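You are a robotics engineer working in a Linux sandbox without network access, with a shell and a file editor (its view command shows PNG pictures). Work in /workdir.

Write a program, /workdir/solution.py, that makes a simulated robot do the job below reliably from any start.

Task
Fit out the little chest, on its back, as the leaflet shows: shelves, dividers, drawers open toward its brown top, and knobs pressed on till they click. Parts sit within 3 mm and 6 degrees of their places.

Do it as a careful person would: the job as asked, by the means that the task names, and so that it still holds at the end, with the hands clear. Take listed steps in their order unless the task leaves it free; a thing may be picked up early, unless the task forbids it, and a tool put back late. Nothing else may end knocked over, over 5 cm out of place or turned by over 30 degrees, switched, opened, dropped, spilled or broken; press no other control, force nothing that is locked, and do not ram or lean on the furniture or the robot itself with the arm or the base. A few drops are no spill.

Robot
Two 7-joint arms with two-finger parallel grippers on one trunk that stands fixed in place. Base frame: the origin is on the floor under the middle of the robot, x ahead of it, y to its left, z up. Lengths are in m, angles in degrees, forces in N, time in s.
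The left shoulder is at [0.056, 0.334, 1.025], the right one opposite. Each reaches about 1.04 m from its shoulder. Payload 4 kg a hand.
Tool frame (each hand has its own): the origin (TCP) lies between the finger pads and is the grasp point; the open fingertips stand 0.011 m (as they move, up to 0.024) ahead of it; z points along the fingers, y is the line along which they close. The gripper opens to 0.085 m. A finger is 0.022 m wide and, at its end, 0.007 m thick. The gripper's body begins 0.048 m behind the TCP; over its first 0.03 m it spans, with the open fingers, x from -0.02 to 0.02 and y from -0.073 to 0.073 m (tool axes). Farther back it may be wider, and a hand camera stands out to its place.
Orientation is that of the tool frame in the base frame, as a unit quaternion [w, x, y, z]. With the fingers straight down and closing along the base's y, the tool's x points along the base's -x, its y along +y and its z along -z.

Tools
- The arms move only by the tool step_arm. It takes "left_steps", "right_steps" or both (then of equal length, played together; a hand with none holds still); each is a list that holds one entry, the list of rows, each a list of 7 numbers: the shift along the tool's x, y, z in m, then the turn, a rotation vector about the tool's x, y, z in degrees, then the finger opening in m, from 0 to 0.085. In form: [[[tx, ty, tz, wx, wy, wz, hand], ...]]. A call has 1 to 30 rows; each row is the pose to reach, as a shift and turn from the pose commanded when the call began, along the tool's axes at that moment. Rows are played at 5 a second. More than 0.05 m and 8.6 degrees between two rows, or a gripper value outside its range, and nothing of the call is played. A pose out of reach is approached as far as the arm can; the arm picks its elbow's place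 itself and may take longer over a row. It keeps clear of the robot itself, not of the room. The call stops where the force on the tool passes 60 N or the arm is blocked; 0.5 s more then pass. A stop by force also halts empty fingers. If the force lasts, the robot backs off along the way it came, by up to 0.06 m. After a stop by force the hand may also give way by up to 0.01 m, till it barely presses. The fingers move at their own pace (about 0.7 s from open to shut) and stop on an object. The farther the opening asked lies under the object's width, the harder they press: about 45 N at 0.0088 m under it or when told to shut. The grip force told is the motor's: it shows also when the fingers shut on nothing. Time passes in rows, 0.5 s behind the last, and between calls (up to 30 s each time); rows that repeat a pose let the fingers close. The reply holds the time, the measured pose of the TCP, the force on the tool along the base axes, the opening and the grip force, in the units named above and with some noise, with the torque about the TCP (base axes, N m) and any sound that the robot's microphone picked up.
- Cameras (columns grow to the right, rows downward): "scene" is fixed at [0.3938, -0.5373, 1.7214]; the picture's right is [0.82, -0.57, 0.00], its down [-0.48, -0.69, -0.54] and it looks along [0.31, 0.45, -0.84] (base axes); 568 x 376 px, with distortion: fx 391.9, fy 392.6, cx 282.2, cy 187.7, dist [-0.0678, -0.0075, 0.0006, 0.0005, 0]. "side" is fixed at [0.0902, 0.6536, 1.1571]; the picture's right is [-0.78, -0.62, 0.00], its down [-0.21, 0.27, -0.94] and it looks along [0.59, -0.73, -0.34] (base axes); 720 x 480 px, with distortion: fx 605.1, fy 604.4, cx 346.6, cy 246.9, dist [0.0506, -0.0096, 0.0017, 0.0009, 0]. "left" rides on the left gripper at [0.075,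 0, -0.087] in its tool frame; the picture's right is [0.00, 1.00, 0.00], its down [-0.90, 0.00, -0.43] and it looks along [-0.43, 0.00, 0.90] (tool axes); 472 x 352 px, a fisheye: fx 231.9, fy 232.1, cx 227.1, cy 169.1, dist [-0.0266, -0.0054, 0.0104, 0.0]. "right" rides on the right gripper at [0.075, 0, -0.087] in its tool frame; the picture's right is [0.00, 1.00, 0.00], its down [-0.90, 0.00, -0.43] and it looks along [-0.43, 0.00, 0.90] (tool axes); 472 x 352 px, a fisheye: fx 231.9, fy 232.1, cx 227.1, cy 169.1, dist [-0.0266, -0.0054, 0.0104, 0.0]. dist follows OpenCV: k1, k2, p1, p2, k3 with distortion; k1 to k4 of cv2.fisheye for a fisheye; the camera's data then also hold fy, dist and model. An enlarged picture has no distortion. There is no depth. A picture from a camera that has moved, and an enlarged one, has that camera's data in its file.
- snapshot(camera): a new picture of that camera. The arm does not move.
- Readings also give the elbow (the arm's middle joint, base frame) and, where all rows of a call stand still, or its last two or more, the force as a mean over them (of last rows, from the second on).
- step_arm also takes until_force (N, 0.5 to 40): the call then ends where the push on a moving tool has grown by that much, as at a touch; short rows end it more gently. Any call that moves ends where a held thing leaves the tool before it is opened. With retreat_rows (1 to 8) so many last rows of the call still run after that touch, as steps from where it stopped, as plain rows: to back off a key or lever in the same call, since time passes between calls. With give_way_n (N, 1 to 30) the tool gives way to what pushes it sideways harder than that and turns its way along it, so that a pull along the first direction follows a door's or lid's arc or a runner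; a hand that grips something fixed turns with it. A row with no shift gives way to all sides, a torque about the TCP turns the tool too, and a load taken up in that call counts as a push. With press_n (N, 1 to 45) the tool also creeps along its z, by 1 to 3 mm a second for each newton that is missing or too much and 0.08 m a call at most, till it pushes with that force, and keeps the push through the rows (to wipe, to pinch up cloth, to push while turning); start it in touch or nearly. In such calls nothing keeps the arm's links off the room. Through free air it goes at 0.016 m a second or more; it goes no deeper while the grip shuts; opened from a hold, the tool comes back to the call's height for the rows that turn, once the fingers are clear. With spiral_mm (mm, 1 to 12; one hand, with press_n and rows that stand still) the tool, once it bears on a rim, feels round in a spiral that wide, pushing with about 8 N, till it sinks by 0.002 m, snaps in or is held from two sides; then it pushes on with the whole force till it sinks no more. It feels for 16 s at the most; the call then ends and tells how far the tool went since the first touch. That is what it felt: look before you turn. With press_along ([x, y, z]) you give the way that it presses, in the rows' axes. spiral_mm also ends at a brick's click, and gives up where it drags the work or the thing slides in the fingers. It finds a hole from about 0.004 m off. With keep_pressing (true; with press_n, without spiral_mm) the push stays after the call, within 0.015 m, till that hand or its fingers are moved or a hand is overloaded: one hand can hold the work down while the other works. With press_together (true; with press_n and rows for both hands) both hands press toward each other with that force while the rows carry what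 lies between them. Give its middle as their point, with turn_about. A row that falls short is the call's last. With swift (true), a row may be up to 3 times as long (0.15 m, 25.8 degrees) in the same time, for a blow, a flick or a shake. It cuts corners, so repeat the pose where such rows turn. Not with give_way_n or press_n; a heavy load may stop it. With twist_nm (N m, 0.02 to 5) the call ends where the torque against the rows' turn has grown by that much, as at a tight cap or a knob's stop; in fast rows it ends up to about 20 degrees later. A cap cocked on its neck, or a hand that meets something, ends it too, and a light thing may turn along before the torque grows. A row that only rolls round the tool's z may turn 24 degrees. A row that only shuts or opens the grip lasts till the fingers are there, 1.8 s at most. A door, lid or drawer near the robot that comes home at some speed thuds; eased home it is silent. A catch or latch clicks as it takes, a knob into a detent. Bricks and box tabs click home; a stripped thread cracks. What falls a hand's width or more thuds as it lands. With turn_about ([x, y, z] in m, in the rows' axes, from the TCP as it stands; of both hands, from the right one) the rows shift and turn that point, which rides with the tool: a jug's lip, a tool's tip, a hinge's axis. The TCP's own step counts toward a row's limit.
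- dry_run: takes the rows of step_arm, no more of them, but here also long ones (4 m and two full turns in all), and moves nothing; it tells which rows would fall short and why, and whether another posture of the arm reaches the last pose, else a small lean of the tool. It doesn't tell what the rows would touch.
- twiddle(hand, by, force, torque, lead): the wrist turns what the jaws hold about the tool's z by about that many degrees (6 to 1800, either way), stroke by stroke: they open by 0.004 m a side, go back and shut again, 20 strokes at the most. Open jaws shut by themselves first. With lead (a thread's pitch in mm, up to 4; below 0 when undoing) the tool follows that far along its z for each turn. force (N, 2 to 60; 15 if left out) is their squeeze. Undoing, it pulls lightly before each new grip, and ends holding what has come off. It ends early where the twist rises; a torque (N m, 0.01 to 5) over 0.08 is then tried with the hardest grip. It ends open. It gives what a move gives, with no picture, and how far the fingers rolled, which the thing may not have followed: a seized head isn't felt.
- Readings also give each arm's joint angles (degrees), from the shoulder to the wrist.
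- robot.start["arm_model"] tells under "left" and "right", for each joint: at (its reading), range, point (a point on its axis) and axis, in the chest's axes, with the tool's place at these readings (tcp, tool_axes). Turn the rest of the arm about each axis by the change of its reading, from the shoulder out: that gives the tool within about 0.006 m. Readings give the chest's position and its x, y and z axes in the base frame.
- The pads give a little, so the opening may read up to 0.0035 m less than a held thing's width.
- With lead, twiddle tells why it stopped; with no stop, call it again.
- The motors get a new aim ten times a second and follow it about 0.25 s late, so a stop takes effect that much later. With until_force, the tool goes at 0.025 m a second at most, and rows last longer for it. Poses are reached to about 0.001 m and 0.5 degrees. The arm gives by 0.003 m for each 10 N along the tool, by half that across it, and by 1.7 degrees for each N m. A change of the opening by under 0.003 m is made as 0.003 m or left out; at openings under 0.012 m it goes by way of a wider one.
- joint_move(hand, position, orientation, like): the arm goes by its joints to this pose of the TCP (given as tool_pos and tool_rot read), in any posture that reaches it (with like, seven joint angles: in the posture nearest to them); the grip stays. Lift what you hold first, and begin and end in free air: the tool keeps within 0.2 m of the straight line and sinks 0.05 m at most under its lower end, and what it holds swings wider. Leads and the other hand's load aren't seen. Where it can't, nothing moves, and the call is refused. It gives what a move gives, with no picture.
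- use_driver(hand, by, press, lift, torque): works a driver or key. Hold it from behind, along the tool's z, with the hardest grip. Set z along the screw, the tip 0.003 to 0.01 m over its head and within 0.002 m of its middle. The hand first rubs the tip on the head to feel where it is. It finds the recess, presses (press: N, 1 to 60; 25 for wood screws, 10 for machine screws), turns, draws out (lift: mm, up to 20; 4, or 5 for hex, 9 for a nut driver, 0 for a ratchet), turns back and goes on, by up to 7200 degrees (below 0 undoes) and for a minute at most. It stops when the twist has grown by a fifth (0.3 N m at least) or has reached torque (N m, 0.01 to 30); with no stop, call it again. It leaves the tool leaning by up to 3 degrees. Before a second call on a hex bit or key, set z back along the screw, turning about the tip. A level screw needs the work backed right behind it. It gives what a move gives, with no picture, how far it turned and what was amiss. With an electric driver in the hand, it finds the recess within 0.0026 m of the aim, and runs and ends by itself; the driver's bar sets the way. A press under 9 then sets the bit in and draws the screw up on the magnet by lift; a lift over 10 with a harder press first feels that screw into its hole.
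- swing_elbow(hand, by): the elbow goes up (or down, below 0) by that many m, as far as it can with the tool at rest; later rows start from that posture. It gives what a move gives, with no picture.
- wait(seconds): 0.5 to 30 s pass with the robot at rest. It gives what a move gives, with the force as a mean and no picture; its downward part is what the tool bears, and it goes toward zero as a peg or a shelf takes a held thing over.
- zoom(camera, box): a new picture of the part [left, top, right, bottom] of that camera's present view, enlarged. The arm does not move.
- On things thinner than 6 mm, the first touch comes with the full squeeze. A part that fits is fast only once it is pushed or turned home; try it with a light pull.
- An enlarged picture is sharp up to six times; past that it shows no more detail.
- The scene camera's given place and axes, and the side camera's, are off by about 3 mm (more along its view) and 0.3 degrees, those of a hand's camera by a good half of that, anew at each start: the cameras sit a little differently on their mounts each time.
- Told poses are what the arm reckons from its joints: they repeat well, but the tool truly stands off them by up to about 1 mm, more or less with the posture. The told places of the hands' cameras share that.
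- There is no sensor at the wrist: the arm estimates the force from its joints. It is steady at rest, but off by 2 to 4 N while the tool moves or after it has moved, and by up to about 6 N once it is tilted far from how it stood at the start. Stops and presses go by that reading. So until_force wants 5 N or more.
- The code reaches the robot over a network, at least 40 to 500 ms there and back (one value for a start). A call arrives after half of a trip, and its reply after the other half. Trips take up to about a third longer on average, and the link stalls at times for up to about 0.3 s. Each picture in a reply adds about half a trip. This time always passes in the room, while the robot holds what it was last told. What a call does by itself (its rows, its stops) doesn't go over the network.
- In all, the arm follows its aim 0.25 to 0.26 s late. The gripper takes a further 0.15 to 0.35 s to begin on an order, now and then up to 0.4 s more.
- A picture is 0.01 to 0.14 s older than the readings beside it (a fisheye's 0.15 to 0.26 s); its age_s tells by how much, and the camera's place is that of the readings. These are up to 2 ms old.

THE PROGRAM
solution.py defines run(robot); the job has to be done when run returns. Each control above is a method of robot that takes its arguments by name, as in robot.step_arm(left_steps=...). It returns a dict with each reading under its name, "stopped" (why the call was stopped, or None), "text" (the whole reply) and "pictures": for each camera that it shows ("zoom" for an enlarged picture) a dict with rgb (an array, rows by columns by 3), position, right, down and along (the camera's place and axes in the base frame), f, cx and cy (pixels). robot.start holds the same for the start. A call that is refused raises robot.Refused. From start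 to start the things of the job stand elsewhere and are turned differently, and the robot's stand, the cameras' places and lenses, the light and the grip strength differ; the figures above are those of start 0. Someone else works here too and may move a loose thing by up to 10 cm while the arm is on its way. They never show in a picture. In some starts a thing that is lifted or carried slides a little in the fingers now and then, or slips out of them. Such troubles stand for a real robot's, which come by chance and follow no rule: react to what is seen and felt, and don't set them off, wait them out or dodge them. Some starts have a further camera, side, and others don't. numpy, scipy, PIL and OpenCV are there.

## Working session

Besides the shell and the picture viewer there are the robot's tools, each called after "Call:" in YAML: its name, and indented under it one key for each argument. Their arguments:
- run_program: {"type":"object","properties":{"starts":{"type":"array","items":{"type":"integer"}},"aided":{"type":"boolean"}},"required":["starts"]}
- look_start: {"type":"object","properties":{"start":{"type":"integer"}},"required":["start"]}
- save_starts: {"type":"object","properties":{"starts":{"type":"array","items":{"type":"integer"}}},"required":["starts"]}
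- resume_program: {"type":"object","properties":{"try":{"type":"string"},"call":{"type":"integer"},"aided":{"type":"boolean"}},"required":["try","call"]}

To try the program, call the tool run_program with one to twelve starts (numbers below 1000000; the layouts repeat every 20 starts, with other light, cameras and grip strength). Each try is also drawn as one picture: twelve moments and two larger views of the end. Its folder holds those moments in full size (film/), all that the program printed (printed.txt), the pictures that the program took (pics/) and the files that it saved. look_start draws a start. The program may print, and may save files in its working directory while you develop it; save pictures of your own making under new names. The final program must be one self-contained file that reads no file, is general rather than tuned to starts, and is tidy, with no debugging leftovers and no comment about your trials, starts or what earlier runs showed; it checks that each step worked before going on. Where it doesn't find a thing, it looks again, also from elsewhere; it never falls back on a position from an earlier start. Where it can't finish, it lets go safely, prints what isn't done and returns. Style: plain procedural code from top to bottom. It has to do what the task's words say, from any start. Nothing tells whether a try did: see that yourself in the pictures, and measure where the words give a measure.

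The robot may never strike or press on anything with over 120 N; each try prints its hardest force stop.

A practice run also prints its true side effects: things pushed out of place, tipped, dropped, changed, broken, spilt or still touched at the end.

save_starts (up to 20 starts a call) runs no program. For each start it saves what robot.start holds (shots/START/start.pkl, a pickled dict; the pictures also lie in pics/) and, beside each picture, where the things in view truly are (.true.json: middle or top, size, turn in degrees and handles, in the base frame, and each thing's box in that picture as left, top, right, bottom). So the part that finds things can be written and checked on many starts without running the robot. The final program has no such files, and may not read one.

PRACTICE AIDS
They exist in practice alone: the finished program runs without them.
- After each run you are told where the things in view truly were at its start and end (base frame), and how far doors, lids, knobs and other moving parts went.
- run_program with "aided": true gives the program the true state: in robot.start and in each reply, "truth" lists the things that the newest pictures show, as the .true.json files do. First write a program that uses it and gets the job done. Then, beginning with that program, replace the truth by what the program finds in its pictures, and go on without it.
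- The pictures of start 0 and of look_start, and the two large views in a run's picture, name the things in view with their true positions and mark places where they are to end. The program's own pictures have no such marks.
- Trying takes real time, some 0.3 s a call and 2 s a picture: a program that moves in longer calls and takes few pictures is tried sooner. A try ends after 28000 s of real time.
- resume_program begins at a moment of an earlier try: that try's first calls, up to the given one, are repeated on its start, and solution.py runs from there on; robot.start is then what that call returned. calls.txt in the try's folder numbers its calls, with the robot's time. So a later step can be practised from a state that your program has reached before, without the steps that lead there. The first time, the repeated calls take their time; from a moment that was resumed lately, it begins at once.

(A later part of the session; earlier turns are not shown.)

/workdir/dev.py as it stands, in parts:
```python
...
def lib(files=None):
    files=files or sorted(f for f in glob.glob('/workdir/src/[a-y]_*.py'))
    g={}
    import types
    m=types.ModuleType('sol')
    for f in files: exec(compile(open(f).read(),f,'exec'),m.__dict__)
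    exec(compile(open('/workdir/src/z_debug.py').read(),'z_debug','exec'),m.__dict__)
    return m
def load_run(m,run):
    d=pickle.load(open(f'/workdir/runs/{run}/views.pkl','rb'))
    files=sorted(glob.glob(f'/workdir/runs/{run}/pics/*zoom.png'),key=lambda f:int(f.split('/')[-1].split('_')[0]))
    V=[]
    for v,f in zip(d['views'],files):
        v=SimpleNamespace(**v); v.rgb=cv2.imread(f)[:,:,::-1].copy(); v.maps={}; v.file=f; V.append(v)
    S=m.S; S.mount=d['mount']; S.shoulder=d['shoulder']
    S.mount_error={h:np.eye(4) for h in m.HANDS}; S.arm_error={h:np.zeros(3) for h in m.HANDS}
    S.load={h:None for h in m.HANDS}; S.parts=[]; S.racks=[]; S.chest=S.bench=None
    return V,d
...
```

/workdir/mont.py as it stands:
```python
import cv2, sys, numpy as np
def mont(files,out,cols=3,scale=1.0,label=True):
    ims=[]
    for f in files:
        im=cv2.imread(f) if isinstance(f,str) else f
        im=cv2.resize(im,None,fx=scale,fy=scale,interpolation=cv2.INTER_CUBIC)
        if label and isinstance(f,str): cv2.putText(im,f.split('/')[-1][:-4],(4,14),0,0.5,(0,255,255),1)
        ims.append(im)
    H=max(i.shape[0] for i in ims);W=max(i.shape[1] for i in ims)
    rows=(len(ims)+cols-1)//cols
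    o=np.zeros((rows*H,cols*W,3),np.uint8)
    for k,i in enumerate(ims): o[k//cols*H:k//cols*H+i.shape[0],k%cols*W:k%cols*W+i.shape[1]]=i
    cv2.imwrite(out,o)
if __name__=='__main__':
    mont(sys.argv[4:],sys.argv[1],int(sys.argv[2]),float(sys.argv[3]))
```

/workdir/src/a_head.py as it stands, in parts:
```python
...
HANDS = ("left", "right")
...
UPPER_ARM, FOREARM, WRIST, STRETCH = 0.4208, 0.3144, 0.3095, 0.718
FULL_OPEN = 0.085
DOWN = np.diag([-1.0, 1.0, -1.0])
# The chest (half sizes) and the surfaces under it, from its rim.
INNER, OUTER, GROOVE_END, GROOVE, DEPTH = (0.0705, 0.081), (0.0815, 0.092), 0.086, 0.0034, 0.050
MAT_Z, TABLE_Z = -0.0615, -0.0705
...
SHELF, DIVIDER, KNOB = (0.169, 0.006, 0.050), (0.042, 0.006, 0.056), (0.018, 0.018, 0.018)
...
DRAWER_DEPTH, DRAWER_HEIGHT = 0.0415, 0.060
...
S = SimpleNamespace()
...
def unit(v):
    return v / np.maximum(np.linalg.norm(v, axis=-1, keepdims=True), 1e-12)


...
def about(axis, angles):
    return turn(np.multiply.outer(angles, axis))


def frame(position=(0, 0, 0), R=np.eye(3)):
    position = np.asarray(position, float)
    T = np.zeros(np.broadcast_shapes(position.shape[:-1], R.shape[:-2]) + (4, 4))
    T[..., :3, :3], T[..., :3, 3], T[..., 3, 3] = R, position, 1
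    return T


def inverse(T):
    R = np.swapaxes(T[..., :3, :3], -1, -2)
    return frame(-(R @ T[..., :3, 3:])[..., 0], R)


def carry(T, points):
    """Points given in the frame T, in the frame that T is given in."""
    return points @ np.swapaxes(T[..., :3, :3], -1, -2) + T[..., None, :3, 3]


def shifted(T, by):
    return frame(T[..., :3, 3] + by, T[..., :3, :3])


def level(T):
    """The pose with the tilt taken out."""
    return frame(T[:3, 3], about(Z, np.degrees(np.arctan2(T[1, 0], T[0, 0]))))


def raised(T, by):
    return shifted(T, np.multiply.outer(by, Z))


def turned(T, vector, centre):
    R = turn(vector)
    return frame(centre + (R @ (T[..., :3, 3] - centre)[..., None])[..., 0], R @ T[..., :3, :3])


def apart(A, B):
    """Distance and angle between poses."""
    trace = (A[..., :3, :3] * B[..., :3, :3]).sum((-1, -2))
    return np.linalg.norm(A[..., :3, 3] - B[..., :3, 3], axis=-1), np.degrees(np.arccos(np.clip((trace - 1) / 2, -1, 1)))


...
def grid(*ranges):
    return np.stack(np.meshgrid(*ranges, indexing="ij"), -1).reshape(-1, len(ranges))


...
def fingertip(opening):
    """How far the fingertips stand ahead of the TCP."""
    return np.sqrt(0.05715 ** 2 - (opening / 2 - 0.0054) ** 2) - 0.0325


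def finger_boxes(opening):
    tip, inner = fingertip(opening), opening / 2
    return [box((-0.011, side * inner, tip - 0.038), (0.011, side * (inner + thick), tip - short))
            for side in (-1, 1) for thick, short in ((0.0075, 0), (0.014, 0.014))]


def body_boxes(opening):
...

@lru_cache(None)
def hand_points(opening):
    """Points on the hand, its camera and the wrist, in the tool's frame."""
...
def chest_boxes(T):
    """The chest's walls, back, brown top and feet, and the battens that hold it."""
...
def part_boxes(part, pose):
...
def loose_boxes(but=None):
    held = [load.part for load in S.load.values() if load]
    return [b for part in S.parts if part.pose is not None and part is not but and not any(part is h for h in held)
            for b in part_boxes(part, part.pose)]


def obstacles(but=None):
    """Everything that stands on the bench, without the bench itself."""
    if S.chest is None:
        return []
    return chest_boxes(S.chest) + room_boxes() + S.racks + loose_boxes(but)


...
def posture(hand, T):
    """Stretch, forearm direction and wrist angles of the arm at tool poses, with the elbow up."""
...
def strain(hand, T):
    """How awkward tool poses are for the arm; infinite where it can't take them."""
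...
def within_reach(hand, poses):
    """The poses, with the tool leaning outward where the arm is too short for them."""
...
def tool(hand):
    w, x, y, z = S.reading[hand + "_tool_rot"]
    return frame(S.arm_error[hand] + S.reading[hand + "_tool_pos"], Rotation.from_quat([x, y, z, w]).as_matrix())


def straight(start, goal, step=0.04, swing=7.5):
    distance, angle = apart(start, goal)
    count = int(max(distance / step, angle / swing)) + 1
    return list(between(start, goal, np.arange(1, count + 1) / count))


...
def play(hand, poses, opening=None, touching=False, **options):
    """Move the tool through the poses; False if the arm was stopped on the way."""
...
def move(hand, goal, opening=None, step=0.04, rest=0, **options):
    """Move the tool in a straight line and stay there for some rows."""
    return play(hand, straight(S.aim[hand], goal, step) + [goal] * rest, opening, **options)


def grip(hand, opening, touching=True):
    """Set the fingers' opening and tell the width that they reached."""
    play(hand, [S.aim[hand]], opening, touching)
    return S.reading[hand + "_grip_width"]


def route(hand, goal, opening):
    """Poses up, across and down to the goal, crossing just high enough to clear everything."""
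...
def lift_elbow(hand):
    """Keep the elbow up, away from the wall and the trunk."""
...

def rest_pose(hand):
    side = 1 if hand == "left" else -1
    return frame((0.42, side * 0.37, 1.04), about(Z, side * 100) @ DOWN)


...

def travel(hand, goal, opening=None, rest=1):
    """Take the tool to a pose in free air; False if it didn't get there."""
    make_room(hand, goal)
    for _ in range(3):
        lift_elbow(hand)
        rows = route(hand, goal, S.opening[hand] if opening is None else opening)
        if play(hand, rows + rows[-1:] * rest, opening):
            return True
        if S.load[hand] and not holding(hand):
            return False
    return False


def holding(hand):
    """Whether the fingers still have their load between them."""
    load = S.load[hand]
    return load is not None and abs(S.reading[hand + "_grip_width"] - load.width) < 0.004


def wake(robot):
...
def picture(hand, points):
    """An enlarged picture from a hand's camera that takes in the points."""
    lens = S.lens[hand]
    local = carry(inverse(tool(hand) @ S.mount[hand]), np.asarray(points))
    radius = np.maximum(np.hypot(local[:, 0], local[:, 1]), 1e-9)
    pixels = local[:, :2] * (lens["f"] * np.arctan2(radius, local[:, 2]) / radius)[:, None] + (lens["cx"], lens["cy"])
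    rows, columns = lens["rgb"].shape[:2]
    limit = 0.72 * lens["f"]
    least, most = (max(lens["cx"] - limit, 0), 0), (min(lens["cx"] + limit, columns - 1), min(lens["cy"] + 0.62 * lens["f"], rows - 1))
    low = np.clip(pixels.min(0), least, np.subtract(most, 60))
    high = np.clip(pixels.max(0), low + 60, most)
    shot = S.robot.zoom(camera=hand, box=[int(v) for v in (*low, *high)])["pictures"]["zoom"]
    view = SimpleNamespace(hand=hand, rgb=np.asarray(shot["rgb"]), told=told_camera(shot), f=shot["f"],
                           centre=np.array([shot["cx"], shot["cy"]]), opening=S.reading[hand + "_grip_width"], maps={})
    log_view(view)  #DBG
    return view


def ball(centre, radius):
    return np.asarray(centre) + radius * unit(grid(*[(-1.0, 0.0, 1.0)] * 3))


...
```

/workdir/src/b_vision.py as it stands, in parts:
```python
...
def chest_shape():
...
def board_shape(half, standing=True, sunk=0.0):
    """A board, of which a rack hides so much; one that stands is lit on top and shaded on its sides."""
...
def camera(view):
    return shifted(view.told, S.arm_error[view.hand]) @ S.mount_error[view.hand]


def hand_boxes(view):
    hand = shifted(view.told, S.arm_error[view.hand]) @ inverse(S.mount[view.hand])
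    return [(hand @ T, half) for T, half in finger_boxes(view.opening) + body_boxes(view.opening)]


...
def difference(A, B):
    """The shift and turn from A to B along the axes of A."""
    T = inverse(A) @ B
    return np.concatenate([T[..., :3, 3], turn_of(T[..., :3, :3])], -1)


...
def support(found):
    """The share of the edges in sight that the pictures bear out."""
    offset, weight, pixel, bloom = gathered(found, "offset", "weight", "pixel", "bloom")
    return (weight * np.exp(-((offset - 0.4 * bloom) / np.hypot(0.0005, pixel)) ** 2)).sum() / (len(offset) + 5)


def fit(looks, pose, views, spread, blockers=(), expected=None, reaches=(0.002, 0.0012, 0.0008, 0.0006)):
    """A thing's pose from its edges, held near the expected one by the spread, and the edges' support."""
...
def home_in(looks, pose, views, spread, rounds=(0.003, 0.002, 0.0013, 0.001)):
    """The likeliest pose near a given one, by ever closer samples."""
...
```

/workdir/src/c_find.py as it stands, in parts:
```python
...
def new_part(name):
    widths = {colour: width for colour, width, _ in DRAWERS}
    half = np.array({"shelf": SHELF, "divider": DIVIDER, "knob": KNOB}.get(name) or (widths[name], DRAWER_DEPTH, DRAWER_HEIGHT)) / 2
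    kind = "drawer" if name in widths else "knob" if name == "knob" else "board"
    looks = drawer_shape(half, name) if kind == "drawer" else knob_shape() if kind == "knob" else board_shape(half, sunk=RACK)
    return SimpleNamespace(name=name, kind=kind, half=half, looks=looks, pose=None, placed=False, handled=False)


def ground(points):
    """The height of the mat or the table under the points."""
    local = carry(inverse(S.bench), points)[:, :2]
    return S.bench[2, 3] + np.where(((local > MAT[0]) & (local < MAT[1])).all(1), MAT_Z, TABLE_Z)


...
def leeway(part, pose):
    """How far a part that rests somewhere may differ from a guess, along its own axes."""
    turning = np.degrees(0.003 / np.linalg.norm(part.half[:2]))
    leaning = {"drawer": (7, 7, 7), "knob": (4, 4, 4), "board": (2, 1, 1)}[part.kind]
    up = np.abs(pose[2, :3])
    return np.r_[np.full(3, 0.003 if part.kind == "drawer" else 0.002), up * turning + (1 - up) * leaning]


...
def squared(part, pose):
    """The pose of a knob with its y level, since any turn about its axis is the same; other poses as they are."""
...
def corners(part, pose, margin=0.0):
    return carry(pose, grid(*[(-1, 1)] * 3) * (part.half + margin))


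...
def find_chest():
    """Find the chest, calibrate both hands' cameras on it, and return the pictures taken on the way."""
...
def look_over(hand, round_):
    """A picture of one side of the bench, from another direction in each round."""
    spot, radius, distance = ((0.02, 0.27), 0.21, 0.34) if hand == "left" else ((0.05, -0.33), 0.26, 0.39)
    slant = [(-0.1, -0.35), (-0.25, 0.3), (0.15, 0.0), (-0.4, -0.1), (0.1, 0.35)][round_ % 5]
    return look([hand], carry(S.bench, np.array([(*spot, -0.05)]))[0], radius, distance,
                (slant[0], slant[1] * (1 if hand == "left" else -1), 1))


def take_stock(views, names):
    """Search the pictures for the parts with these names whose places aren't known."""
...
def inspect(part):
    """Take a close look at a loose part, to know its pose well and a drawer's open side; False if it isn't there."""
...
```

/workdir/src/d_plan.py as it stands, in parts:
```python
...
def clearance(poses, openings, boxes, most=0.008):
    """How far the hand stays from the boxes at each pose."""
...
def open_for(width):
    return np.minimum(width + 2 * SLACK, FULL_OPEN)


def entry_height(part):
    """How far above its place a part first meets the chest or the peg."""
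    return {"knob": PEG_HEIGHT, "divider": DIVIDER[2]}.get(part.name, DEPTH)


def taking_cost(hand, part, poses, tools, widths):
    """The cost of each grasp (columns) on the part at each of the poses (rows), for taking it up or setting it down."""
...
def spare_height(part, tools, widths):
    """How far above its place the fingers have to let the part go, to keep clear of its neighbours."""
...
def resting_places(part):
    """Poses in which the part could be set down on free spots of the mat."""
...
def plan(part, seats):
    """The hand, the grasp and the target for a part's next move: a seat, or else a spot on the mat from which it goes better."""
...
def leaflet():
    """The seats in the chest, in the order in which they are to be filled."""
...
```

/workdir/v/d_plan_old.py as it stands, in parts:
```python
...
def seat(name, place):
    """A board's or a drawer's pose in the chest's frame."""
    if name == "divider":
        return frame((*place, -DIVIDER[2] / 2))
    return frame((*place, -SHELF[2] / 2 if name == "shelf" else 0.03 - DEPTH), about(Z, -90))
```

```bash
cd /workdir && python3 - <<'E'
p='/workdir/src/a_head.py'; s=open(p).read()
old=s[s.index("def rest_pose(hand):"):s.index("def travel(hand")]
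new='''def other(hand):
    return HANDS[hand == "left"]


def side_of(hand):
    return 1 if hand == "left" else -1


def rest_pose(hand):
    """Where a hand is out of the other's way all over the bench."""
    return frame((0.33, side_of(hand) * 0.4, 0.97), about(Z, side_of(hand) * -60) @ DOWN)


def watch_pose(hand):
    """Where a hand's camera sees, between its open fingers, what the other hand does at the chest."""
    place = np.array([0.42, S.chest[1, 3] + side_of(hand) * 0.31, 1.03])
    sight = unit(S.chest[:3, 3] + 0.03 * Z - place)
    y = unit(np.cross(Z, sight))
    z = about(y, 40) @ sight
    return frame(place, np.c_[np.cross(y, z), y, z])


def stand_by(hand, station):
    if apart(S.aim[hand], station)[0] > 0.02:
        lift_elbow(hand)
        rows = route(hand, station, FULL_OPEN)
        play(hand, rows + rows[-1:], FULL_OPEN)


def make_room(hand, goal):
    """Send the other arm to its own side if it is near the way."""
    side = -side_of(hand)
    own, theirs = (side * np.r_[poses[:, 1, 3], poses[:, 1, 3] - WRIST * poses[:, 1, 2]]
                   for poses in (np.array([S.aim[hand], goal]), S.aim[other(hand)][None]))
    if theirs.min() - own.max() < 0.23:
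        near = S.chest is not None and own.max() < side * S.chest[1, 3] + 0.08
        stand_by(other(hand), (watch_pose if near else rest_pose)(other(hand)))


'''
s=s.replace(old,new)
s=s.replace('''opening=S.reading[hand + "_grip_width"], maps={})''','''opening=S.reading[hand + "_grip_width"],
                           fix=np.eye(4), maps={})''')
open(p,'w').write(s)
p='/workdir/src/b_vision.py'; s=open(p).read()
s=s.replace('''    return shifted(view.told, S.arm_error[view.hand]) @ S.mount_error[view.hand]
''','''    return view.fix @ shifted(view.told, S.arm_error[view.hand]) @ S.mount_error[view.hand]
''')
s=s.replace('''    hand = shifted(view.told, S.arm_error[view.hand]) @ inverse(S.mount[view.hand])
    return [(hand @ T, half) for T, half in finger_boxes(view.opening) + body_boxes(view.opening)]
''','''    return hand_at(view.fix @ shifted(view.told, S.arm_error[view.hand]) @ inverse(S.mount[view.hand]), view.opening)
''')
open(p,'w').write(s)
p='/workdir/src/a_head.py'; s=open(p).read()
s=s.replace('''@lru_cache(None)
def hand_points''','''def hand_at(pose, opening):
    return [(pose @ T, half) for T, half in finger_boxes(opening) + body_boxes(opening)]


@lru_cache(None)
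def hand_points''')
open(p,'w').write(s)
p='/workdir/dev.py'; s=open(p).read()
s=s.replace("v.maps={}; v.file=f;","v.maps={}; v.fix=np.eye(4); v.file=f;")
open(p,'w').write(s)
E
cat > src/e_work.py <<'E'


# ---------------------------------------------------------------- handling parts

PECK = 0.003


def rested(part, pose):
    """The pose laid flat on the ground if it nearly is so, else None."""
    axis = np.abs(pose[2, :3]).argmax()
    flat = turned(pose, np.degrees(np.cross(pose[:3, axis] * np.sign(pose[2, axis]), Z)), pose[:3, 3])
    flat[2, 3] = ground(pose[None, :3, 3])[0] + part.half[axis]
    distance, angle = apart(pose, flat)
    return flat if distance < 0.004 and angle < 3 else None


def let_go(hand):
    """Open the fingers a little and lift them clear."""
    load, S.load[hand] = S.load[hand], None
    load.part.pose = tool(hand) @ load.hold
    grip(hand, min(load.width + SLACK, FULL_OPEN))
    rise(hand, 0.035)


def rise(hand, by):
    start = S.aim[hand]
    return play(hand, list(within_reach(hand, raised(start, np.r_[np.arange(0.004, by, 0.008), by, by]))))


def lost(hand):
    """Whether the load has slipped out; if so, it is taken to lie under the hand."""
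    load = S.load[hand]
    if load and not holding(hand):
        S.load[hand] = None
        load.part.pose = frame((tool(hand) @ load.hold)[:3, 3])
        load.part.pose[2, 3] = ground(load.part.pose[None, :3, 3])[0] + load.part.half.min()
        log("LOST", load.part.name, pstr(load.part.pose))  #DBG
    return S.load[hand] is None


def take(part, job):
    """Pick a part up; False if it isn't where it was or the fingers don't get it."""
    hand, part.pose = job.hand, job.source
    if not travel(hand, raised(part.pose @ job.gripping, 0.03), open_for(job.width), rest=2):
        return False
    view = picture(hand, corners(part, part.pose, 0.015))
    flat, spread = rested(part, part.pose), leeway(part, part.pose)
    if flat is not None:
        up = np.abs(flat[2, :3]) > 0.9
        spread = np.where(np.r_[up, ~up], (0.0004,) * 3 + (0.1,) * 3, spread)
    pose, backing = fit(part.looks, part.pose, [view], spread, chest_boxes(S.chest) + loose_boxes(part), flat, (0.003, 0.002, 0.001, 0.0006))
    log("take", part.name, "backing %.2f" % backing, "moved", dstr(part.pose, pose), "flat", flat is not None)  #DBG
    if backing < 0.45:
        return False
    part.pose, goal = pose, pose @ job.gripping
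    move(hand, raised(goal, 0.018))
    move(hand, goal, step=0.005, rest=1, until_force=10)
    miss = difference(goal, tool(hand))[:3]
    if np.linalg.norm(miss) < 0.003:
        grip(hand, 0)
        S.load[hand] = SimpleNamespace(part=part, hold=shifted(inverse(job.carrying), -miss * (1, 0, 1)), width=job.width)
        if holding(hand):
            part.handled = True
            if part.kind == "board":
                part.looks = board_shape(part.half)
            rise(hand, 0.016)
            return not lost(hand)
        S.load[hand] = None
        grip(hand, open_for(job.width))
    rise(hand, 0.03)
    return False


def held_pose(hand, views):
    """The load's pose in the pictures, also where it has slid in the fingers, and its edges' support."""
    load = S.load[hand]
    expected = views[0].fix @ tool(hand) @ load.hold
    closing, blockers = np.abs(load.hold[1, :3]), in_sight_line(hand)
    spread = np.r_[0.0015 - 0.0012 * closing, 0.15 + closing]
    pose, backing = fit(load.part.looks, expected, views, spread, blockers)
    if backing < 0.6:
        spread = np.r_[0.005 - 0.0045 * closing, 0.5 + 7 * closing]
        slid = fit(load.part.looks, home_in(load.part.looks, expected, views, spread), views, spread, blockers, expected)
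        if slid[1] > backing + 0.05:
            pose, backing = slid
    log("   hold", load.part.name, "backing %.2f" % backing, dstr(expected, pose))  #DBG
    return pose, backing


def set_down(hand, place):
    """Stand the load on the mat."""
    load = S.load[hand]
    if travel(hand, raised(place @ inverse(load.hold), 0.02), rest=2):
        pose, backing = held_pose(hand, [picture(hand, corners(load.part, tool(hand) @ load.hold, 0.012))])
        if backing > 0.45:
            load.hold = inverse(tool(hand)) @ pose
        move(hand, raised(place @ inverse(load.hold), 0.008))
        move(hand, raised(place @ inverse(load.hold), -0.001), step=0.003, rest=1, touching=True, until_force=8)
    if not lost(hand):
        let_go(hand)
        load.part.pose = squared(load.part, load.part.pose)


def put_aside(hand):
    """Stand a load that wouldn't go in on the mat, upright if it can be."""
    load = S.load[hand]
    places = resting_places(load.part)
    cost = taking_cost(hand, load.part, places, inverse(load.hold)[None], np.array([load.width]))[:, 0]
    set_down(hand, places[(np.minimum(cost, 1000) + 10 * (1 - places[:, 2, 2])).argmin()])


# ---------------------------------------------------------------- fitting parts in

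def in_sight_line(hand, but=None):
    """What may hide things while the hand works at the chest."""
    return chest_boxes(S.chest) + loose_boxes(but) + hand_at(tool(hand), S.reading[hand + "_grip_width"])


def both_views(hand, points):
    """Pictures of the points from the working hand and from the other, each brought into line with the chest."""
    stand_by(other(hand), watch_pose(other(hand)))
    load = S.load[hand]
    blockers = in_sight_line(hand) + (part_boxes(load.part, tool(hand) @ load.hold) if load else [])
    views = [picture(each, points) for each in (hand, other(hand))]
    for view in views:
        chest, backing = fit(S.chest_looks, S.chest, [view], (0.001, 0.001, 0.0007, 0.05, 0.05, 0.15), blockers, None, (0.0025, 0.0015, 0.001, 0.0006))
        log("   chest", view.hand, "backing %.2f" % backing, dstr(S.chest, chest))  #DBG
        if backing > 0.35:
            view.fix = S.chest @ inverse(chest)
    return views


def host(seat):
    """The drawer whose peg a knob's seat is on."""
    return min((part for part in S.parts if part.kind == "drawer" and part.placed), key=lambda part: apart(part.pose, seat.pose)[0])


def sight(hand, seat, goal):
    """Look at the load and its seat. Returns the tool's pose that would seat it and the load's pose, or None twice."""
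    load = S.load[hand]
    part = load.part
    opening = corners(part, raised(goal, entry_height(part)), 0.0)[::2]
    views = both_views(hand, np.r_[corners(part, tool(hand) @ load.hold, 0.008), ball(opening.mean(0), 0.06), opening])
    pose, backing = held_pose(hand, views)
    if backing < 0.4:
        return None, None
    if part.kind == "knob":
        drawer = host(seat)
        drawer.pose, backing = fit(drawer.looks, drawer.pose, views, (0.001, 0.001, 0.001, 0.5, 0.5, 0.5),
                                   in_sight_line(hand, drawer) + part_boxes(part, pose))
        seat.pose = drawer.pose @ frame((DRAWER_HEIGHT + KNOB[2]) / 2 * Z)
        log("   host", drawer.name, "backing %.2f" % backing, np.round((seat.pose[:3, 3] - goal[:3, 3]) * 1000, 1))  #DBG
        goal = frame(seat.pose[:3, 3], goal[:3, :3])
    load.hold = inverse(views[0].fix @ tool(hand)) @ pose
    return inverse(views[0].fix) @ goal @ inverse(load.hold), pose


def feel_in(hand, seated, height, slack):
    """Tap round the estimate till the load sinks into an opening that lies so high over its seat and leaves that slack
    along the load's x and y. Returns the tool's pose that seats it from there, or None."""
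    load = S.load[hand]
    place, lever = seated @ load.hold, np.radians(load.part.half[1::-1]) * (load.part.kind != "knob")
    errors = np.random.default_rng(2).normal(size=(700, 3)) * (0.0008, 0.0008, 0.25)

    def chance(tries):
        off = np.abs(tries[:, None] - errors)
        return (0.5 + 0.5 * np.tanh((slack - off[..., :2] - off[..., 2:] * lever) / 0.0003)).prod(-1)

    belief, offset, chances = np.ones(len(errors)), np.zeros(3), chance(errors)
    for _ in range(10):
        aim = place @ frame((*offset[:2], 0), about(Z, offset[2])) @ inverse(load.hold)
        above = raised(aim, height + 0.003)
        back = raised(S.aim[hand], max(above[2, 3] - S.aim[hand][2, 3], 0))
        rows = straight(S.aim[hand], back) + straight(back, above, 0.007) + list(raised(aim, height + np.array([0.003, 0, -PECK, -PECK])))
        play(hand, rows, touching=True)
        if lost(hand):
            return None
        reached = difference(place, tool(hand) @ load.hold)
        log("   peck", np.round(offset * (1000, 1000, 1), 2), "reached", np.round(reached * ((1000,) * 3 + (1,) * 3) - (0, 0, 1000 * (height - PECK), 0, 0, 0), 2))  #DBG
        if reached[2] < height - 0.55 * PECK:
            return aim
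        belief *= 1 - 0.85 * chance(reached[None, [0, 1, 5]])[0]
        offset = errors[(chances @ belief).argmax()]
    return None


def sink(hand, goal, force=12, step=0.005):
    """Lower the tool to the goal or till it bears; tells how far above the goal it is."""
    move(hand, goal, step=step, rest=1, touching=True, until_force=force)
    return tool(hand)[2, 3] - goal[2, 3]


def press_till_click(hand, seated):
    """Push down ever harder till the knob clicks."""
    for force in (16, 26, 36):
        sink(hand, raised(seated, -0.0005 * force), force, 0.0015)
        if "click" in S.reading["text"]:
            return True
    return False


def slide_in(hand, seat, goal):
    """Bring the load from above its seat down to where the fingers can let it go; False if it doesn't get there."""
    load = S.load[hand]
    part, entry = load.part, entry_height(load.part)
    seated, _ = sight(hand, seat, goal)
    if seated is not None:
        slack = {"shelf": (0.0015, 0.0004), "divider": (0.0007, 1), "knob": (0.0011, 0.0011)}.get(part.name, (0.0008, 0.0008))
        seated = feel_in(hand, seated, entry, slack)
    if seated is None:
        return False
    if part.kind == "knob":
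        part.clicked = press_till_click(hand, seated)
        return True
    if sink(hand, raised(seated, entry - 0.012)) > 0.003 or lost(hand):
        return False
    _, pose = sight(hand, seat, goal)
    log("   inside", pose is not None and dstr(goal, pose))  #DBG
    if pose is None or corners(part, inverse(goal) @ pose)[::2, 2].max() + part.half[2] > entry - 0.005:
        return False
    if part.name == "divider":
        if sink(hand, raised(seated, SLOT + 0.003)) > 0.002 or lost(hand):
            return False
        seated = feel_in(hand, seated, SLOT, (1, 0.0004))
        if seated is None:
            return False
    spare = min(spare_height(part, seated[None], np.array([load.width]))[0], 0.03)
    return sink(hand, raised(seated, spare or -0.001)) < (0.004 if part.name == "divider" else 0.02)


def height_over(hand, seat, part):
    """How far a part that was let go stands above its seat, or None if it doesn't show there."""
    views = both_views(hand, np.r_[corners(part, part.pose, 0.008), ball(seat.pose[:3, 3] + part.half[2] * Z, 0.07)])
    goal = frame(seat.pose[:3, 3], level(part.pose)[:3, :3])
    fits = [fit(part.looks, raised(goal, height), views, (0.001, 0.001, 0.002, 0.5, 0.5, 0.5), in_sight_line(hand, part))
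            for height in np.arange(0, part.pose[2, 3] - goal[2, 3] + 0.005, 0.004)]
    pose, backing = max(fits, key=lambda found: found[1])
    log("   seated?", part.name, dstr(goal, pose), np.round([b for _, b in fits], 2))  #DBG
    if backing < 0.4:
        return None
    part.pose = pose
    return pose[2, 3] - goal[2, 3]


def push_home(part, seat):
    """Press a part down onto its seat with shut fingers."""
    spot = carry(part.pose, np.array([(0.016 * (part.kind == "drawer"), 0, part.half[2])]))[0]
    angles = grid(np.arange(0, 360, 15), (-35, -25, -16, -8, 0, 8, 16, 25, 35))
    R = about(Z, angles[:, 0]) @ DOWN @ about(Y, angles[:, 1])
    poses = frame(spot - R[:, :, 2] * fingertip(0) + R[:, :, 0] * 0.011 * np.sign(np.round(R[:, 2, :1], 3)), R)
    final = raised(poses, seat.pose[2, 3] - part.pose[2, 3])
    room = clearance(final, np.zeros(len(poses)), obstacles(part))
    cost = np.array([strain(hand, raised(poses, 0.02)) + 300 * (0.008 - room) + apart(poses, S.aim[hand])[0] for hand in HANDS])
    h, k = np.unravel_index(cost.argmin(), cost.shape)
    if travel(HANDS[h], raised(poses[k], 0.015), 0):
        if part.kind == "knob":
            part.clicked = press_till_click(HANDS[h], final[k])
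        else:
            sink(HANDS[h], raised(final[k], -0.006), 15, 0.003)
        rise(HANDS[h], 0.04)
        grip(HANDS[h], 0.04, False)
    return HANDS[h]


def fit_in(hand, seat, goal):
    """Put the load into its seat and see that it sits there; False if it doesn't."""
    part = S.load[hand].part
    for _ in range(3):
        hover = raised(goal @ inverse(S.load[hand].hold), entry_height(part) + HOVER)
        if not travel(hand, hover, rest=2) or slide_in(hand, seat, goal) or lost(hand):
            break
        rise(hand, hover[2, 3] - S.aim[hand][2, 3])
        if lost(hand):
            break
    else:
        return False
    if lost(hand) or tool(hand)[2, 3] > hover[2, 3] - HOVER:
        return False
    let_go(hand)
    for _ in range(3):
        height = height_over(hand, seat, part)
        if height is None:
            return False
        if height < 0.002 and (part.kind != "knob" or part.clicked):
            break
        hand = push_home(part, seat)
    seat.part, part.placed = part, True
    return True


# ---------------------------------------------------------------- the job

def next_part(name):
    """A loose part of that name, after more looks round the bench if none is known; None if none shows."""
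    for _ in range(4):
        known = [part for part in S.parts if part.name == name and not part.placed and part.pose is not None]
        if known:
            return min(known, key=lambda part: part.tries + part.pose[0, 3] + part.pose[1, 3])
        S.rounds += 2
        take_stock([view for hand in HANDS for k in (0, 1) if (view := look_over(hand, S.rounds + k))], [name])
    return None


def fill_one(name):
    """Fit one more part of that name into a free seat; False if that fails time and again."""
    for _ in range(10):
        part = next_part(name)
        if part is None:
            return False
        job = inspect(part) and plan(part, [seat for seat in S.seats if seat.name == name and seat.part is None])
        log_job(part, job)  #DBG
        if not job or not take(part, job):
            part.tries += 1
        elif job.seat is None:
            set_down(job.hand, job.target)
        elif fit_in(job.hand, job.seat, job.target):
            return True
        elif S.load[job.hand]:
            put_aside(job.hand)
    return False


def run(robot):
    wake(robot)
    S.chest_looks, S.rounds = chest_shape(), 0
    views = find_chest()
    if views is None:
        print("Not done: the chest wasn't found.")
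        return
    log("chest", pstr(S.chest), "arm", np.round(S.arm_error["left"] * 1000, 2), [dstr(np.eye(4), S.mount_error[h]) for h in HANDS])  #DBG
    S.seats = leaflet()
    S.parts = [new_part(seat.name) for seat in S.seats]
    take_stock(views, dict.fromkeys(part.name for part in S.parts))
    for part in S.parts: log("stock", part.name, pstr(part.pose))  #DBG
    for name in [seat.name for seat in S.seats]:
        if not fill_one(name):
            break
        log("DONE", name)  #DBG
    for hand in HANDS:
        stand_by(hand, rest_pose(hand))
    missing = [seat.name for seat in S.seats if seat.part is None]
    print("Not done: " + ", ".join(missing) if missing else "The chest is fitted out.")
E
python3 - <<'E'
p='/workdir/src/a_head.py'; s=open(p).read()
s=s.replace("INNER, OUTER, GROOVE_END, GROOVE, DEPTH = (0.0705, 0.081), (0.0815, 0.092), 0.086, 0.0034, 0.050","INNER, OUTER, GROOVE_END, GROOVE, DEPTH, SLOT = (0.0705, 0.081), (0.0815, 0.092), 0.086, 0.0034, 0.050, 0.006")
open(p,'w').write(s)
p='/workdir/src/c_find.py'; s=open(p).read()
s=s.replace("pose=None, placed=False, handled=False)","pose=None, placed=False, handled=False, tries=0)")
open(p,'w').write(s)
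E
cat > src/z_debug.py <<'E'


# ---- development aids
import pickle, time
np.set_printoptions(suppress=True, linewidth=220)
VIEWS = []
CPU = [time.process_time()]
CALLS = [0]
LOG = []
def log(*a):
    if not LOG: LOG.append(open("log.txt", "w"))
    print("[%3d %6.1f c%5.1f]" % (CALLS[0], S.reading.get("time", 0) if hasattr(S, "reading") else 0, time.process_time() - CPU[0]), *a, flush=True, file=LOG[0])
def pstr(T):
    return "None" if T is None else "%s %s" % (np.round(T[:3, 3] * 1000, 1), np.round(Rotation.from_matrix(T[:3, :3]).as_euler("xyz", degrees=True), 1))
def dstr(A, B):
    d = difference(A, B)
    return "(%.2f %.2f %.2f | %.2f %.2f %.2f)" % (*(d[:3] * 1000), *d[3:])
def log_move(hand, aim, n, touching, options):
    CALLS[0] += 1
    r = S.reading; T = tool(hand)
    extra = [l for l in r["text"].split("\n") if not l.startswith(("left_", "right_", "time", "chest", "left joints", "right joints", "stops so"))]
    q = r[hand + "_joint angles"]
    log("   .", hand[0], "n%d" % n, np.round(T[:3, 3], 3), "err", np.round((T[:3, 3] - aim[:3, 3]) * 1000, 1), "%.1f" % apart(T, aim)[1], "F", r[hand + "_force"], "M", r[hand + "_wrist_torque"],
        "w%.1f" % (1000 * r[hand + "_grip_width"]), "q", [int(q[i]) for i in (2, 3, 4, 5, 6)], "ey%.2f" % r[hand + "_elbow"][1], "T" if touching else "", options or "", extra or "")
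def log_view(view):
    CALLS[0] += 1
    view.n = len(VIEWS)
    VIEWS.append(dict({k: v for k, v in vars(view).items() if k not in ("maps", "rgb")}, tools={h: tool(h) for h in HANDS}, widths={h: S.reading[h + "_grip_width"] for h in HANDS},
                      parts=[(p.name, p.pose, p.placed, p.handled) for p in S.parts], racks=list(S.racks),
                      load={h: l and (next(i for i, p in enumerate(S.parts) if p is l.part), l.hold, l.width) for h, l in S.load.items()}))
    log("   . view", view.n, view.hand, "f%.0f" % view.f)
    with open("views.pkl", "wb") as f:
        pickle.dump(dict(views=VIEWS, mount=S.mount, shoulder=S.shoulder, mount_error=S.mount_error, arm_error=S.arm_error, chest=S.chest, bench=S.bench), f)
LAST = {}
def log_solve(step, res, weight, pixel):
    LAST.update(step=step, res=res, weight=weight, pixel=pixel)
CAND = []
def log_candidate(part, pose, backing, alike):
    CAND.append((part.name, pose, backing, alike))
def log_part(what, part):
    log(what, part.name, pstr(part.pose), [(round(float(b), 2), round(float(l), 2)) for _, _, b, l in CAND[-6:]]); CAND.clear()
def log_job(part, job):
    if not job: return log("JOB", part.name, job)
    g, e = job.source @ job.gripping, job.target @ job.carrying
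    log("JOB", part.name, job.hand, "cost %.1f w%.0f tilt %.0f,%.0f" % (job.cost, job.width * 1000, np.degrees(np.arccos(min(1, -g[2, 2]))), np.degrees(np.arccos(min(1, -e[2, 2])))), "seat" if job.seat else "STAGE", pstr(job.target))
E
cat > build.sh <<'E'
#!/bin/bash
cd /workdir
if [ "$1" = final ]; then cat src/[a-y]_*.py | grep -v '#DBG$' > solution.py; else cat src/[a-z]_*.py > solution.py; fi
python3 -m py_compile solution.py && wc -l solution.py; python3 -m pyflakes solution.py 2>/dev/null
E
chmod +x build.sh; ./build.sh; cat > v/st.py <<'E'
import sys; sys.path.insert(0,'/workdir')
from dev import *
m=lib(); S=m.S
V,d=load_run(m,'006_start16')
for c in ((.58,-.1),(.68,.1),(.58,.1),(.68,-.1)):
    S.chest=m.frame((*c,.83))
    for h in m.HANDS:
        for T in (m.watch_pose(h),m.rest_pose(h)):
            p=m.posture(h,T); L=m.carry(m.inverse(T@S.mount[h]),S.chest[None,:3,3])[0]
            print(c,h,m.pstr(T),'strain %.2f'%m.strain(h,T),np.round([p.stretch,p.bend,p.twist,p.roll],2),'wrist',np.round(T[:3,3]-m.WRIST*T[:3,2],2),'cam',np.round(np.degrees(np.arctan2(L[:2],L[2]))),round(np.linalg.norm(L),2))
E
python3 v/st.py
```

```text
1669 solution.py
(0.58, -0.1) left [ 420.  210. 1030.] [180.   24.  117.3] strain 0.73 [  0.42  55.34  25.42 107.01] wrist [0.36 0.32 1.31] cam [ 0. 12.] 0.52
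(0.58, -0.1) left [330. 400. 970.] [180.   0. 120.] strain 0.25 [  0.38  58.14   0.   106.56] wrist [0.33 0.4  1.28] cam [-4. 45.] 0.67
(0.58, -0.1) right [ 420. -410. 1030.] [-180.    24.  -117.3] strain 0.54 [  0.46  70.04 -25.59 -76.05] wrist [ 0.36 -0.52  1.31] cam [-0. 12.] 0.52
(0.58, -0.1) right [ 330. -400.  970.] [-180.    0. -120.] strain 0.25 [   0.38   58.15    0.   -106.53] wrist [ 0.33 -0.4   1.28] cam [-9. 38.] 0.52
(0.68, 0.1) left [ 420.  410. 1030.] [-180.    27.2  130. ] strain 0.70 [ 0.43 64.39 30.29 82.35] wrist [0.33 0.52 1.31] cam [ 0. 12.] 0.57
(0.68, 0.1) left [330. 400. 970.] [180.   0. 120.] strain 0.25 [  0.38  58.14   0.   106.56] wrist [0.33 0.4  1.28] cam [20. 41.] 0.58
(0.68, 0.1) right [ 420. -210. 1030.] [ 180.    27.2 -130. ] strain 0.99 [   0.39   47.31  -26.86 -117.82] wrist [ 0.33 -0.32  1.31] cam [ 0. 12.] 0.57
(0.68, 0.1) right [ 330. -400.  970.] [-180.    0. -120.] strain 0.25 [   0.38   58.15    0.   -106.53] wrist [ 0.33 -0.4   1.28] cam [-6. 46.] 0.72
(0.58, 0.1) left [ 420.  410. 1030.] [180.   24.  117.3] strain 0.54 [ 0.46 70.02 25.59 75.94] wrist [0.36 0.52 1.31] cam [ 0. 12.] 0.52
(0.58, 0.1) left [330. 400. 970.] [180.   0. 120.] strain 0.25 [  0.38  58.14   0.   106.56] wrist [0.33 0.4  1.28] cam [ 9. 38.] 0.52
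(0.58, 0.1) right [ 420. -210. 1030.] [-180.    24.  -117.3] strain 0.73 [   0.42   55.42  -25.44 -106.87] wrist [ 0.36 -0.32  1.31] cam [-0. 12.] 0.52
(0.58, 0.1) right [ 330. -400.  970.] [-180.    0. -120.] strain 0.25 [   0.38   58.15    0.   -106.53] wrist [ 0.33 -0.4   1.28] cam [ 4. 45.] 0.67
(0.68, -0.1) left [ 420.  210. 1030.] [-180.    27.2  130. ] strain 0.99 [  0.39  47.25  26.81 118.02] wrist [0.33 0.32 1.31] cam [ 0. 12.] 0.57
(0.68, -0.1) left [330. 400. 970.] [180.   0. 120.] strain 0.25 [  0.38  58.14   0.   106.56] wrist [0.33 0.4  1.28] cam [ 6. 46.] 0.72
(0.68, -0.1) right [ 420. -410. 1030.] [ 180.    27.2 -130. ] strain 0.70 [  0.43  64.38 -30.29 -82.47] wrist [ 0.33 -0.52  1.31] cam [ 0. 12.] 0.57
(0.68, -0.1) right [ 330. -400.  970.] [-180.    0. -120.] strain 0.25 [   0.38   58.15    0.   -106.53] wrist [ 0.33 -0.4   1.28] cam [-20.  41.] 0.58
```

```bash
cd /workdir && sed -i 's/place = np.array(\[0.42, S.chest\[1, 3\] + side_of(hand) \* 0.31, 1.03\])/place = S.chest[:3, 3] + (-0.17, side_of(hand) * 0.31, 0.18)/' src/a_head.py && python3 v/st.py | grep -v "330\." | cut -c1-150; ./build.sh
```

```text
(0.58, -0.1) left [ 410.  210. 1010.] [-180.    27.   118.7] strain 0.80 [  0.38  49.97  31.19 100.8 ] wrist [0.34 0.33 1.29] cam [ 0. 12.] 0.51
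(0.58, -0.1) right [ 410. -410. 1010.] [-180.    27.  -118.7] strain 0.64 [  0.43  66.88 -29.41 -70.66] wrist [ 0.34 -0.53  1.29] cam [-0. 12.] 0.51
(0.68, 0.1) left [ 510.  410. 1010.] [180.   27.  118.7] strain 0.67 [ 0.5  67.13 29.52 79.17] wrist [0.44 0.53 1.29] cam [ 0. 12.] 0.51
(0.68, 0.1) right [ 510. -210. 1010.] [ 180.    27.  -118.7] strain 0.81 [   0.47   52.5   -30.06 -102.44] wrist [ 0.44 -0.33  1.29] cam [-0. 12.] 0.5
(0.58, 0.1) left [ 410.  410. 1010.] [180.   27.  118.7] strain 0.64 [ 0.43 66.86 29.4  70.52] wrist [0.34 0.53 1.29] cam [ 0. 12.] 0.51
(0.58, 0.1) right [ 410. -210. 1010.] [ 180.    27.  -118.7] strain 0.80 [   0.39   50.04  -31.2  -100.67] wrist [ 0.34 -0.33  1.29] cam [-0. 12.] 0.5
(0.68, -0.1) left [ 510.  210. 1010.] [-180.    27.   118.7] strain 0.81 [  0.46  52.36  30.08 102.47] wrist [0.44 0.33 1.29] cam [ 0. 12.] 0.51
(0.68, -0.1) right [ 510. -410. 1010.] [-180.    27.  -118.7] strain 0.67 [  0.51  67.23 -29.5  -79.29] wrist [ 0.44 -0.53  1.29] cam [-0. 12.] 0.51
1669 solution.py
```

Call:
run_program:
  starts: [6,0,13,16]

```text
start 6: the program ran to its end; ended at 1270 s after 790 calls; force stops 0; side effects: none; picture: runs/007_start6/film.png
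truly, at the start (base frame, m): chest shelf middle [0.665, 0.245, 0.794], turned -90.0 degrees; chest shelf middle [0.715, 0.245, 0.794], turned -90.0 degrees; chest divider middle [0.59, 0.235, 0.797], turned -90.0 degrees; chest divider middle [0.59, 0.19, 0.797], turned -90.0 degrees; chest divider middle [0.59, 0.145, 0.797], turned -90.0 degrees; red little drawer middle [0.582, -0.285, 0.803], turned -32.0 degrees; yellow little drawer middle [0.642, 0.384, 0.803], turned 31.0 degrees; blue little drawer middle [0.615, -0.17, 0.803], turned 0.0 degrees; green little drawer middle [0.705, -0.37, 0.803], turned -67.0 degrees; pink little drawer middle [0.52, -0.185, 0.803], turned -90.0 degrees; purple little drawer middle [0.735, -0.193, 0.803], turned -100.0 degrees; drawer knob middle [0.443, -0.293, 0.778], turned -106.0 degrees; drawer knob middle [0.665, -0.293, 0.778], turned -63.0 degrees; drawer knob middle [0.489, 0.249, 0.778], turned 112.0 degrees; drawer knob middle [0.584, 0.399, 0.778], turned -48.0 degrees; drawer knob middle [0.561, 0.293, 0.778], turned -96.0 degrees
truly, at the end (base frame, m): chest shelf middle [0.556, 0.0, 0.806], turned -90.0 degrees; chest shelf middle [0.605, 0.0, 0.806], turned -90.0 degrees; chest divider middle [0.63, -0.027, 0.803], turned -90.0 degrees; chest divider middle [0.581, -0.004, 0.803], turned -90.0 degrees; chest divider middle [0.63, 0.029, 0.803], turned -90.0 degrees; red little drawer middle [0.63, 0.056, 0.815], turned -90.0 degrees; yellow little drawer middle [0.63, 0.001, 0.815], turned -90.0 degrees; blue little drawer middle [0.63, -0.055, 0.815], turned -90.0 degrees; green little drawer middle [0.581, 0.042, 0.815], turned -90.0 degrees; pink little drawer middle [0.551, -0.32, 0.803],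 turned -180.0 degrees; purple little drawer middle [0.735, -0.193, 0.803], turned -100.0 degrees; drawer knob middle [0.443, -0.293, 0.778], turned -106.0 degrees; drawer knob middle [0.665, -0.293, 0.778], turned -63.0 degrees; drawer knob middle [0.489, 0.249, 0.778], turned 112.0 degrees; drawer knob middle [0.584, 0.399, 0.778], turned -48.0 degrees; drawer knob middle [0.561, 0.293, 0.778], turned -96.0 degrees
Not done: pink, purple, knob, knob, knob, knob, knob, knob

start 0: the program ran to its end; ended at 882 s after 533 calls; force stops 0; side effects: none; picture: runs/007_start0/film.png
truly, at the start (base frame, m): chest shelf middle [0.765, 0.245, 0.794], turned -90.0 degrees; chest shelf middle [0.815, 0.245, 0.794], turned -90.0 degrees; chest divider middle [0.69, 0.235, 0.797], turned -90.0 degrees; chest divider middle [0.69, 0.19, 0.797], turned -90.0 degrees; chest divider middle [0.69, 0.145, 0.797], turned -90.0 degrees; red little drawer middle [0.723, -0.48, 0.794], turned 156.0 degrees; yellow little drawer middle [0.572, 0.156, 0.803], turned -87.0 degrees; blue little drawer middle [0.715, -0.17, 0.803], turned 0.0 degrees; green little drawer middle [0.689, -0.301, 0.803], turned -5.0 degrees; pink little drawer middle [0.62, -0.185, 0.803], turned -90.0 degrees; purple little drawer middle [0.934, -0.196, 0.794], turned -116.0 degrees; drawer knob middle [0.578, -0.333, 0.778], turned -101.0 degrees; drawer knob middle [0.563, -0.267, 0.778], turned -178.0 degrees; drawer knob middle [0.733, 0.299, 0.778], turned 171.0 degrees; drawer knob middle [0.675, 0.367, 0.778], turned 45.0 degrees; drawer knob middle [0.629, 0.342, 0.778], turned 25.0 degrees
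truly, at the end (base frame, m): chest shelf middle [0.657, -0.001, 0.806], turned -90.0 degrees; chest shelf middle [0.706, -0.001, 0.806], turned -90.0 degrees; chest divider middle [0.73, -0.029, 0.803], turned -90.0 degrees; chest divider middle [0.73, 0.027, 0.803], turned -90.0 degrees; chest divider middle [0.681, -0.001, 0.803], turned -90.0 degrees; red little drawer middle [0.73, 0.055, 0.815], turned -90.0 degrees; yellow little drawer middle [0.731, -0.002, 0.815], turned -90.0 degrees; blue little drawer middle [0.73, -0.057, 0.815], turned -90.0 degrees; green little drawer middle [0.681, 0.041, 0.815], turned -90.0 degrees; pink little drawer middle [0.681, -0.042, 0.815], turned -90.0 degrees; purple little drawer middle [0.633, -0.002, 0.815], turned -90.0 degrees; drawer knob middle [0.633, -0.002, 0.851], turned -90.0 degrees; drawer knob middle [0.681, -0.042, 0.851], turned -89.0 degrees; drawer knob middle [0.731, -0.002, 0.851], turned 140.0 degrees; drawer knob middle [0.73, -0.057, 0.851], turned 66.0 degrees; drawer knob middle [0.73, 0.055, 0.851], turned 40.0 degrees
The chest is fitted out.

start 13: the program ran to its end; ended at 1285 s after 796 calls; force stops 0; side effects: none; picture: runs/007_start13/film.png
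truly, at the start (base frame, m): chest shelf middle [0.665, 0.145, 0.794], turned -90.0 degrees; chest shelf middle [0.715, 0.145, 0.794], turned -90.0 degrees; chest divider middle [0.59, 0.135, 0.797], turned -90.0 degrees; chest divider middle [0.59, 0.09, 0.797], turned -90.0 degrees; chest divider middle [0.59, 0.045, 0.797], turned -90.0 degrees; red little drawer middle [0.474, -0.507, 0.803], turned 104.0 degrees; yellow little drawer middle [0.551, 0.195, 0.803], turned -96.0 degrees; blue little drawer middle [0.615, -0.27, 0.803], turned 0.0 degrees; green little drawer middle [0.632, -0.439, 0.803], turned -112.0 degrees; pink little drawer middle [0.52, -0.285, 0.803], turned -90.0 degrees; purple little drawer middle [0.79, -0.279, 0.8], turned -172.0 degrees; drawer knob middle [0.478, -0.435, 0.778], turned -134.0 degrees; drawer knob middle [0.54, -0.492, 0.778], turned 28.0 degrees; drawer knob middle [0.485, 0.032, 0.778], turned -81.0 degrees; drawer knob middle [0.543, 0.272, 0.778], turned -32.0 degrees; drawer knob middle [0.497, 0.281, 0.778], turned -91.0 degrees
truly, at the end (base frame, m): chest shelf middle [0.556, -0.099, 0.806], turned -90.0 degrees; chest shelf middle [0.605, -0.1, 0.806], turned -90.0 degrees; chest divider middle [0.63, -0.071, 0.803], turned -90.0 degrees; chest divider middle [0.581, -0.104, 0.803], turned -90.0 degrees; chest divider middle [0.629, -0.128, 0.803], turned -90.0 degrees; red little drawer middle [0.63, -0.043, 0.815], turned -90.0 degrees; yellow little drawer middle [0.63, -0.099, 0.815], turned -90.0 degrees; blue little drawer middle [0.63, -0.156, 0.815], turned -90.0 degrees; green little drawer middle [0.581, -0.057, 0.815], turned -90.0 degrees; pink little drawer middle [0.551, -0.34, 0.803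], turned -180.0 degrees; purple little drawer middle [0.792, -0.279, 0.8], turned -172.0 degrees; drawer knob middle [0.478, -0.435, 0.778], turned -134.0 degrees; drawer knob middle [0.54, -0.492, 0.778], turned 28.0 degrees; drawer knob middle [0.485, 0.032, 0.778], turned -81.0 degrees; drawer knob middle [0.543, 0.272, 0.778], turned -32.0 degrees; drawer knob middle [0.497, 0.281, 0.778], turned -91.0 degrees
Not done: pink, purple, knob, knob, knob, knob, knob, knob

start 16: the program ran to its end; ended at 1406 s after 763 calls; force stops 0; side effects: none; picture: runs/007_start16/film.png
truly, at the start (base frame, m): chest shelf middle [0.665, 0.145, 0.794], turned -90.0 degrees; chest shelf middle [0.715, 0.145, 0.794], turned -90.0 degrees; chest divider middle [0.59, 0.135, 0.797], turned -90.0 degrees; chest divider middle [0.59, 0.09, 0.797], turned -90.0 degrees; chest divider middle [0.59, 0.045, 0.797], turned -90.0 degrees; red little drawer middle [0.57, -0.585, 0.781], turned -14.0 degrees; yellow little drawer middle [0.496, 0.243, 0.803], turned -48.0 degrees; blue little drawer middle [0.615, -0.27, 0.803], turned 0.0 degrees; green little drawer middle [0.446, -0.498, 0.803], turned -28.0 degrees; pink little drawer middle [0.52, -0.285, 0.803], turned -90.0 degrees; purple little drawer middle [0.752, -0.353, 0.803], turned -118.0 degrees; drawer knob middle [0.661, -0.51, 0.778], turned 67.0 degrees; drawer knob middle [0.652, -0.383, 0.778], turned 11.0 degrees; drawer knob middle [0.423, 0.178, 0.778], turned -77.0 degrees; drawer knob middle [0.617, 0.211, 0.778], turned -133.0 degrees; drawer knob middle [0.438, 0.125, 0.778], turned 118.0 degrees
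truly, at the end (base frame, m): chest shelf middle [0.556, -0.1, 0.806], turned -90.0 degrees; chest shelf middle [0.605, -0.1, 0.806], turned -90.0 degrees; chest divider middle [0.63, -0.076, 0.803], turned -90.0 degrees; chest divider middle [0.581, -0.099, 0.803], turned -90.0 degrees; chest divider middle [0.629, -0.127, 0.803], turned -90.0 degrees; red little drawer middle [0.63, -0.044, 0.815], turned -90.0 degrees; yellow little drawer middle [0.47, -0.4, 0.803], turned 180.0 degrees; blue little drawer middle [0.615, -0.27, 0.803], turned 0.0 degrees; green little drawer middle [0.446, -0.498, 0.803], turned -28.0 degrees; pink little drawer middle [0.52, -0.285, 0.803], turned -90.0 degrees; purple little drawer middle [0.752, -0.353, 0.803], turned -118.0 degrees; drawer knob middle [0.661, -0.51, 0.778], turned 67.0 degrees; drawer knob middle [0.652, -0.383, 0.778], turned 11.0 degrees; drawer knob middle [0.423, 0.178, 0.778], turned -77.0 degrees; drawer knob middle [0.617, 0.211, 0.778], turned -133.0 degrees; drawer knob middle [0.438, 0.125, 0.778], turned 118.0 degrees
Not done: yellow, blue, green, pink, purple, knob, knob, knob, knob, knob, knob
```

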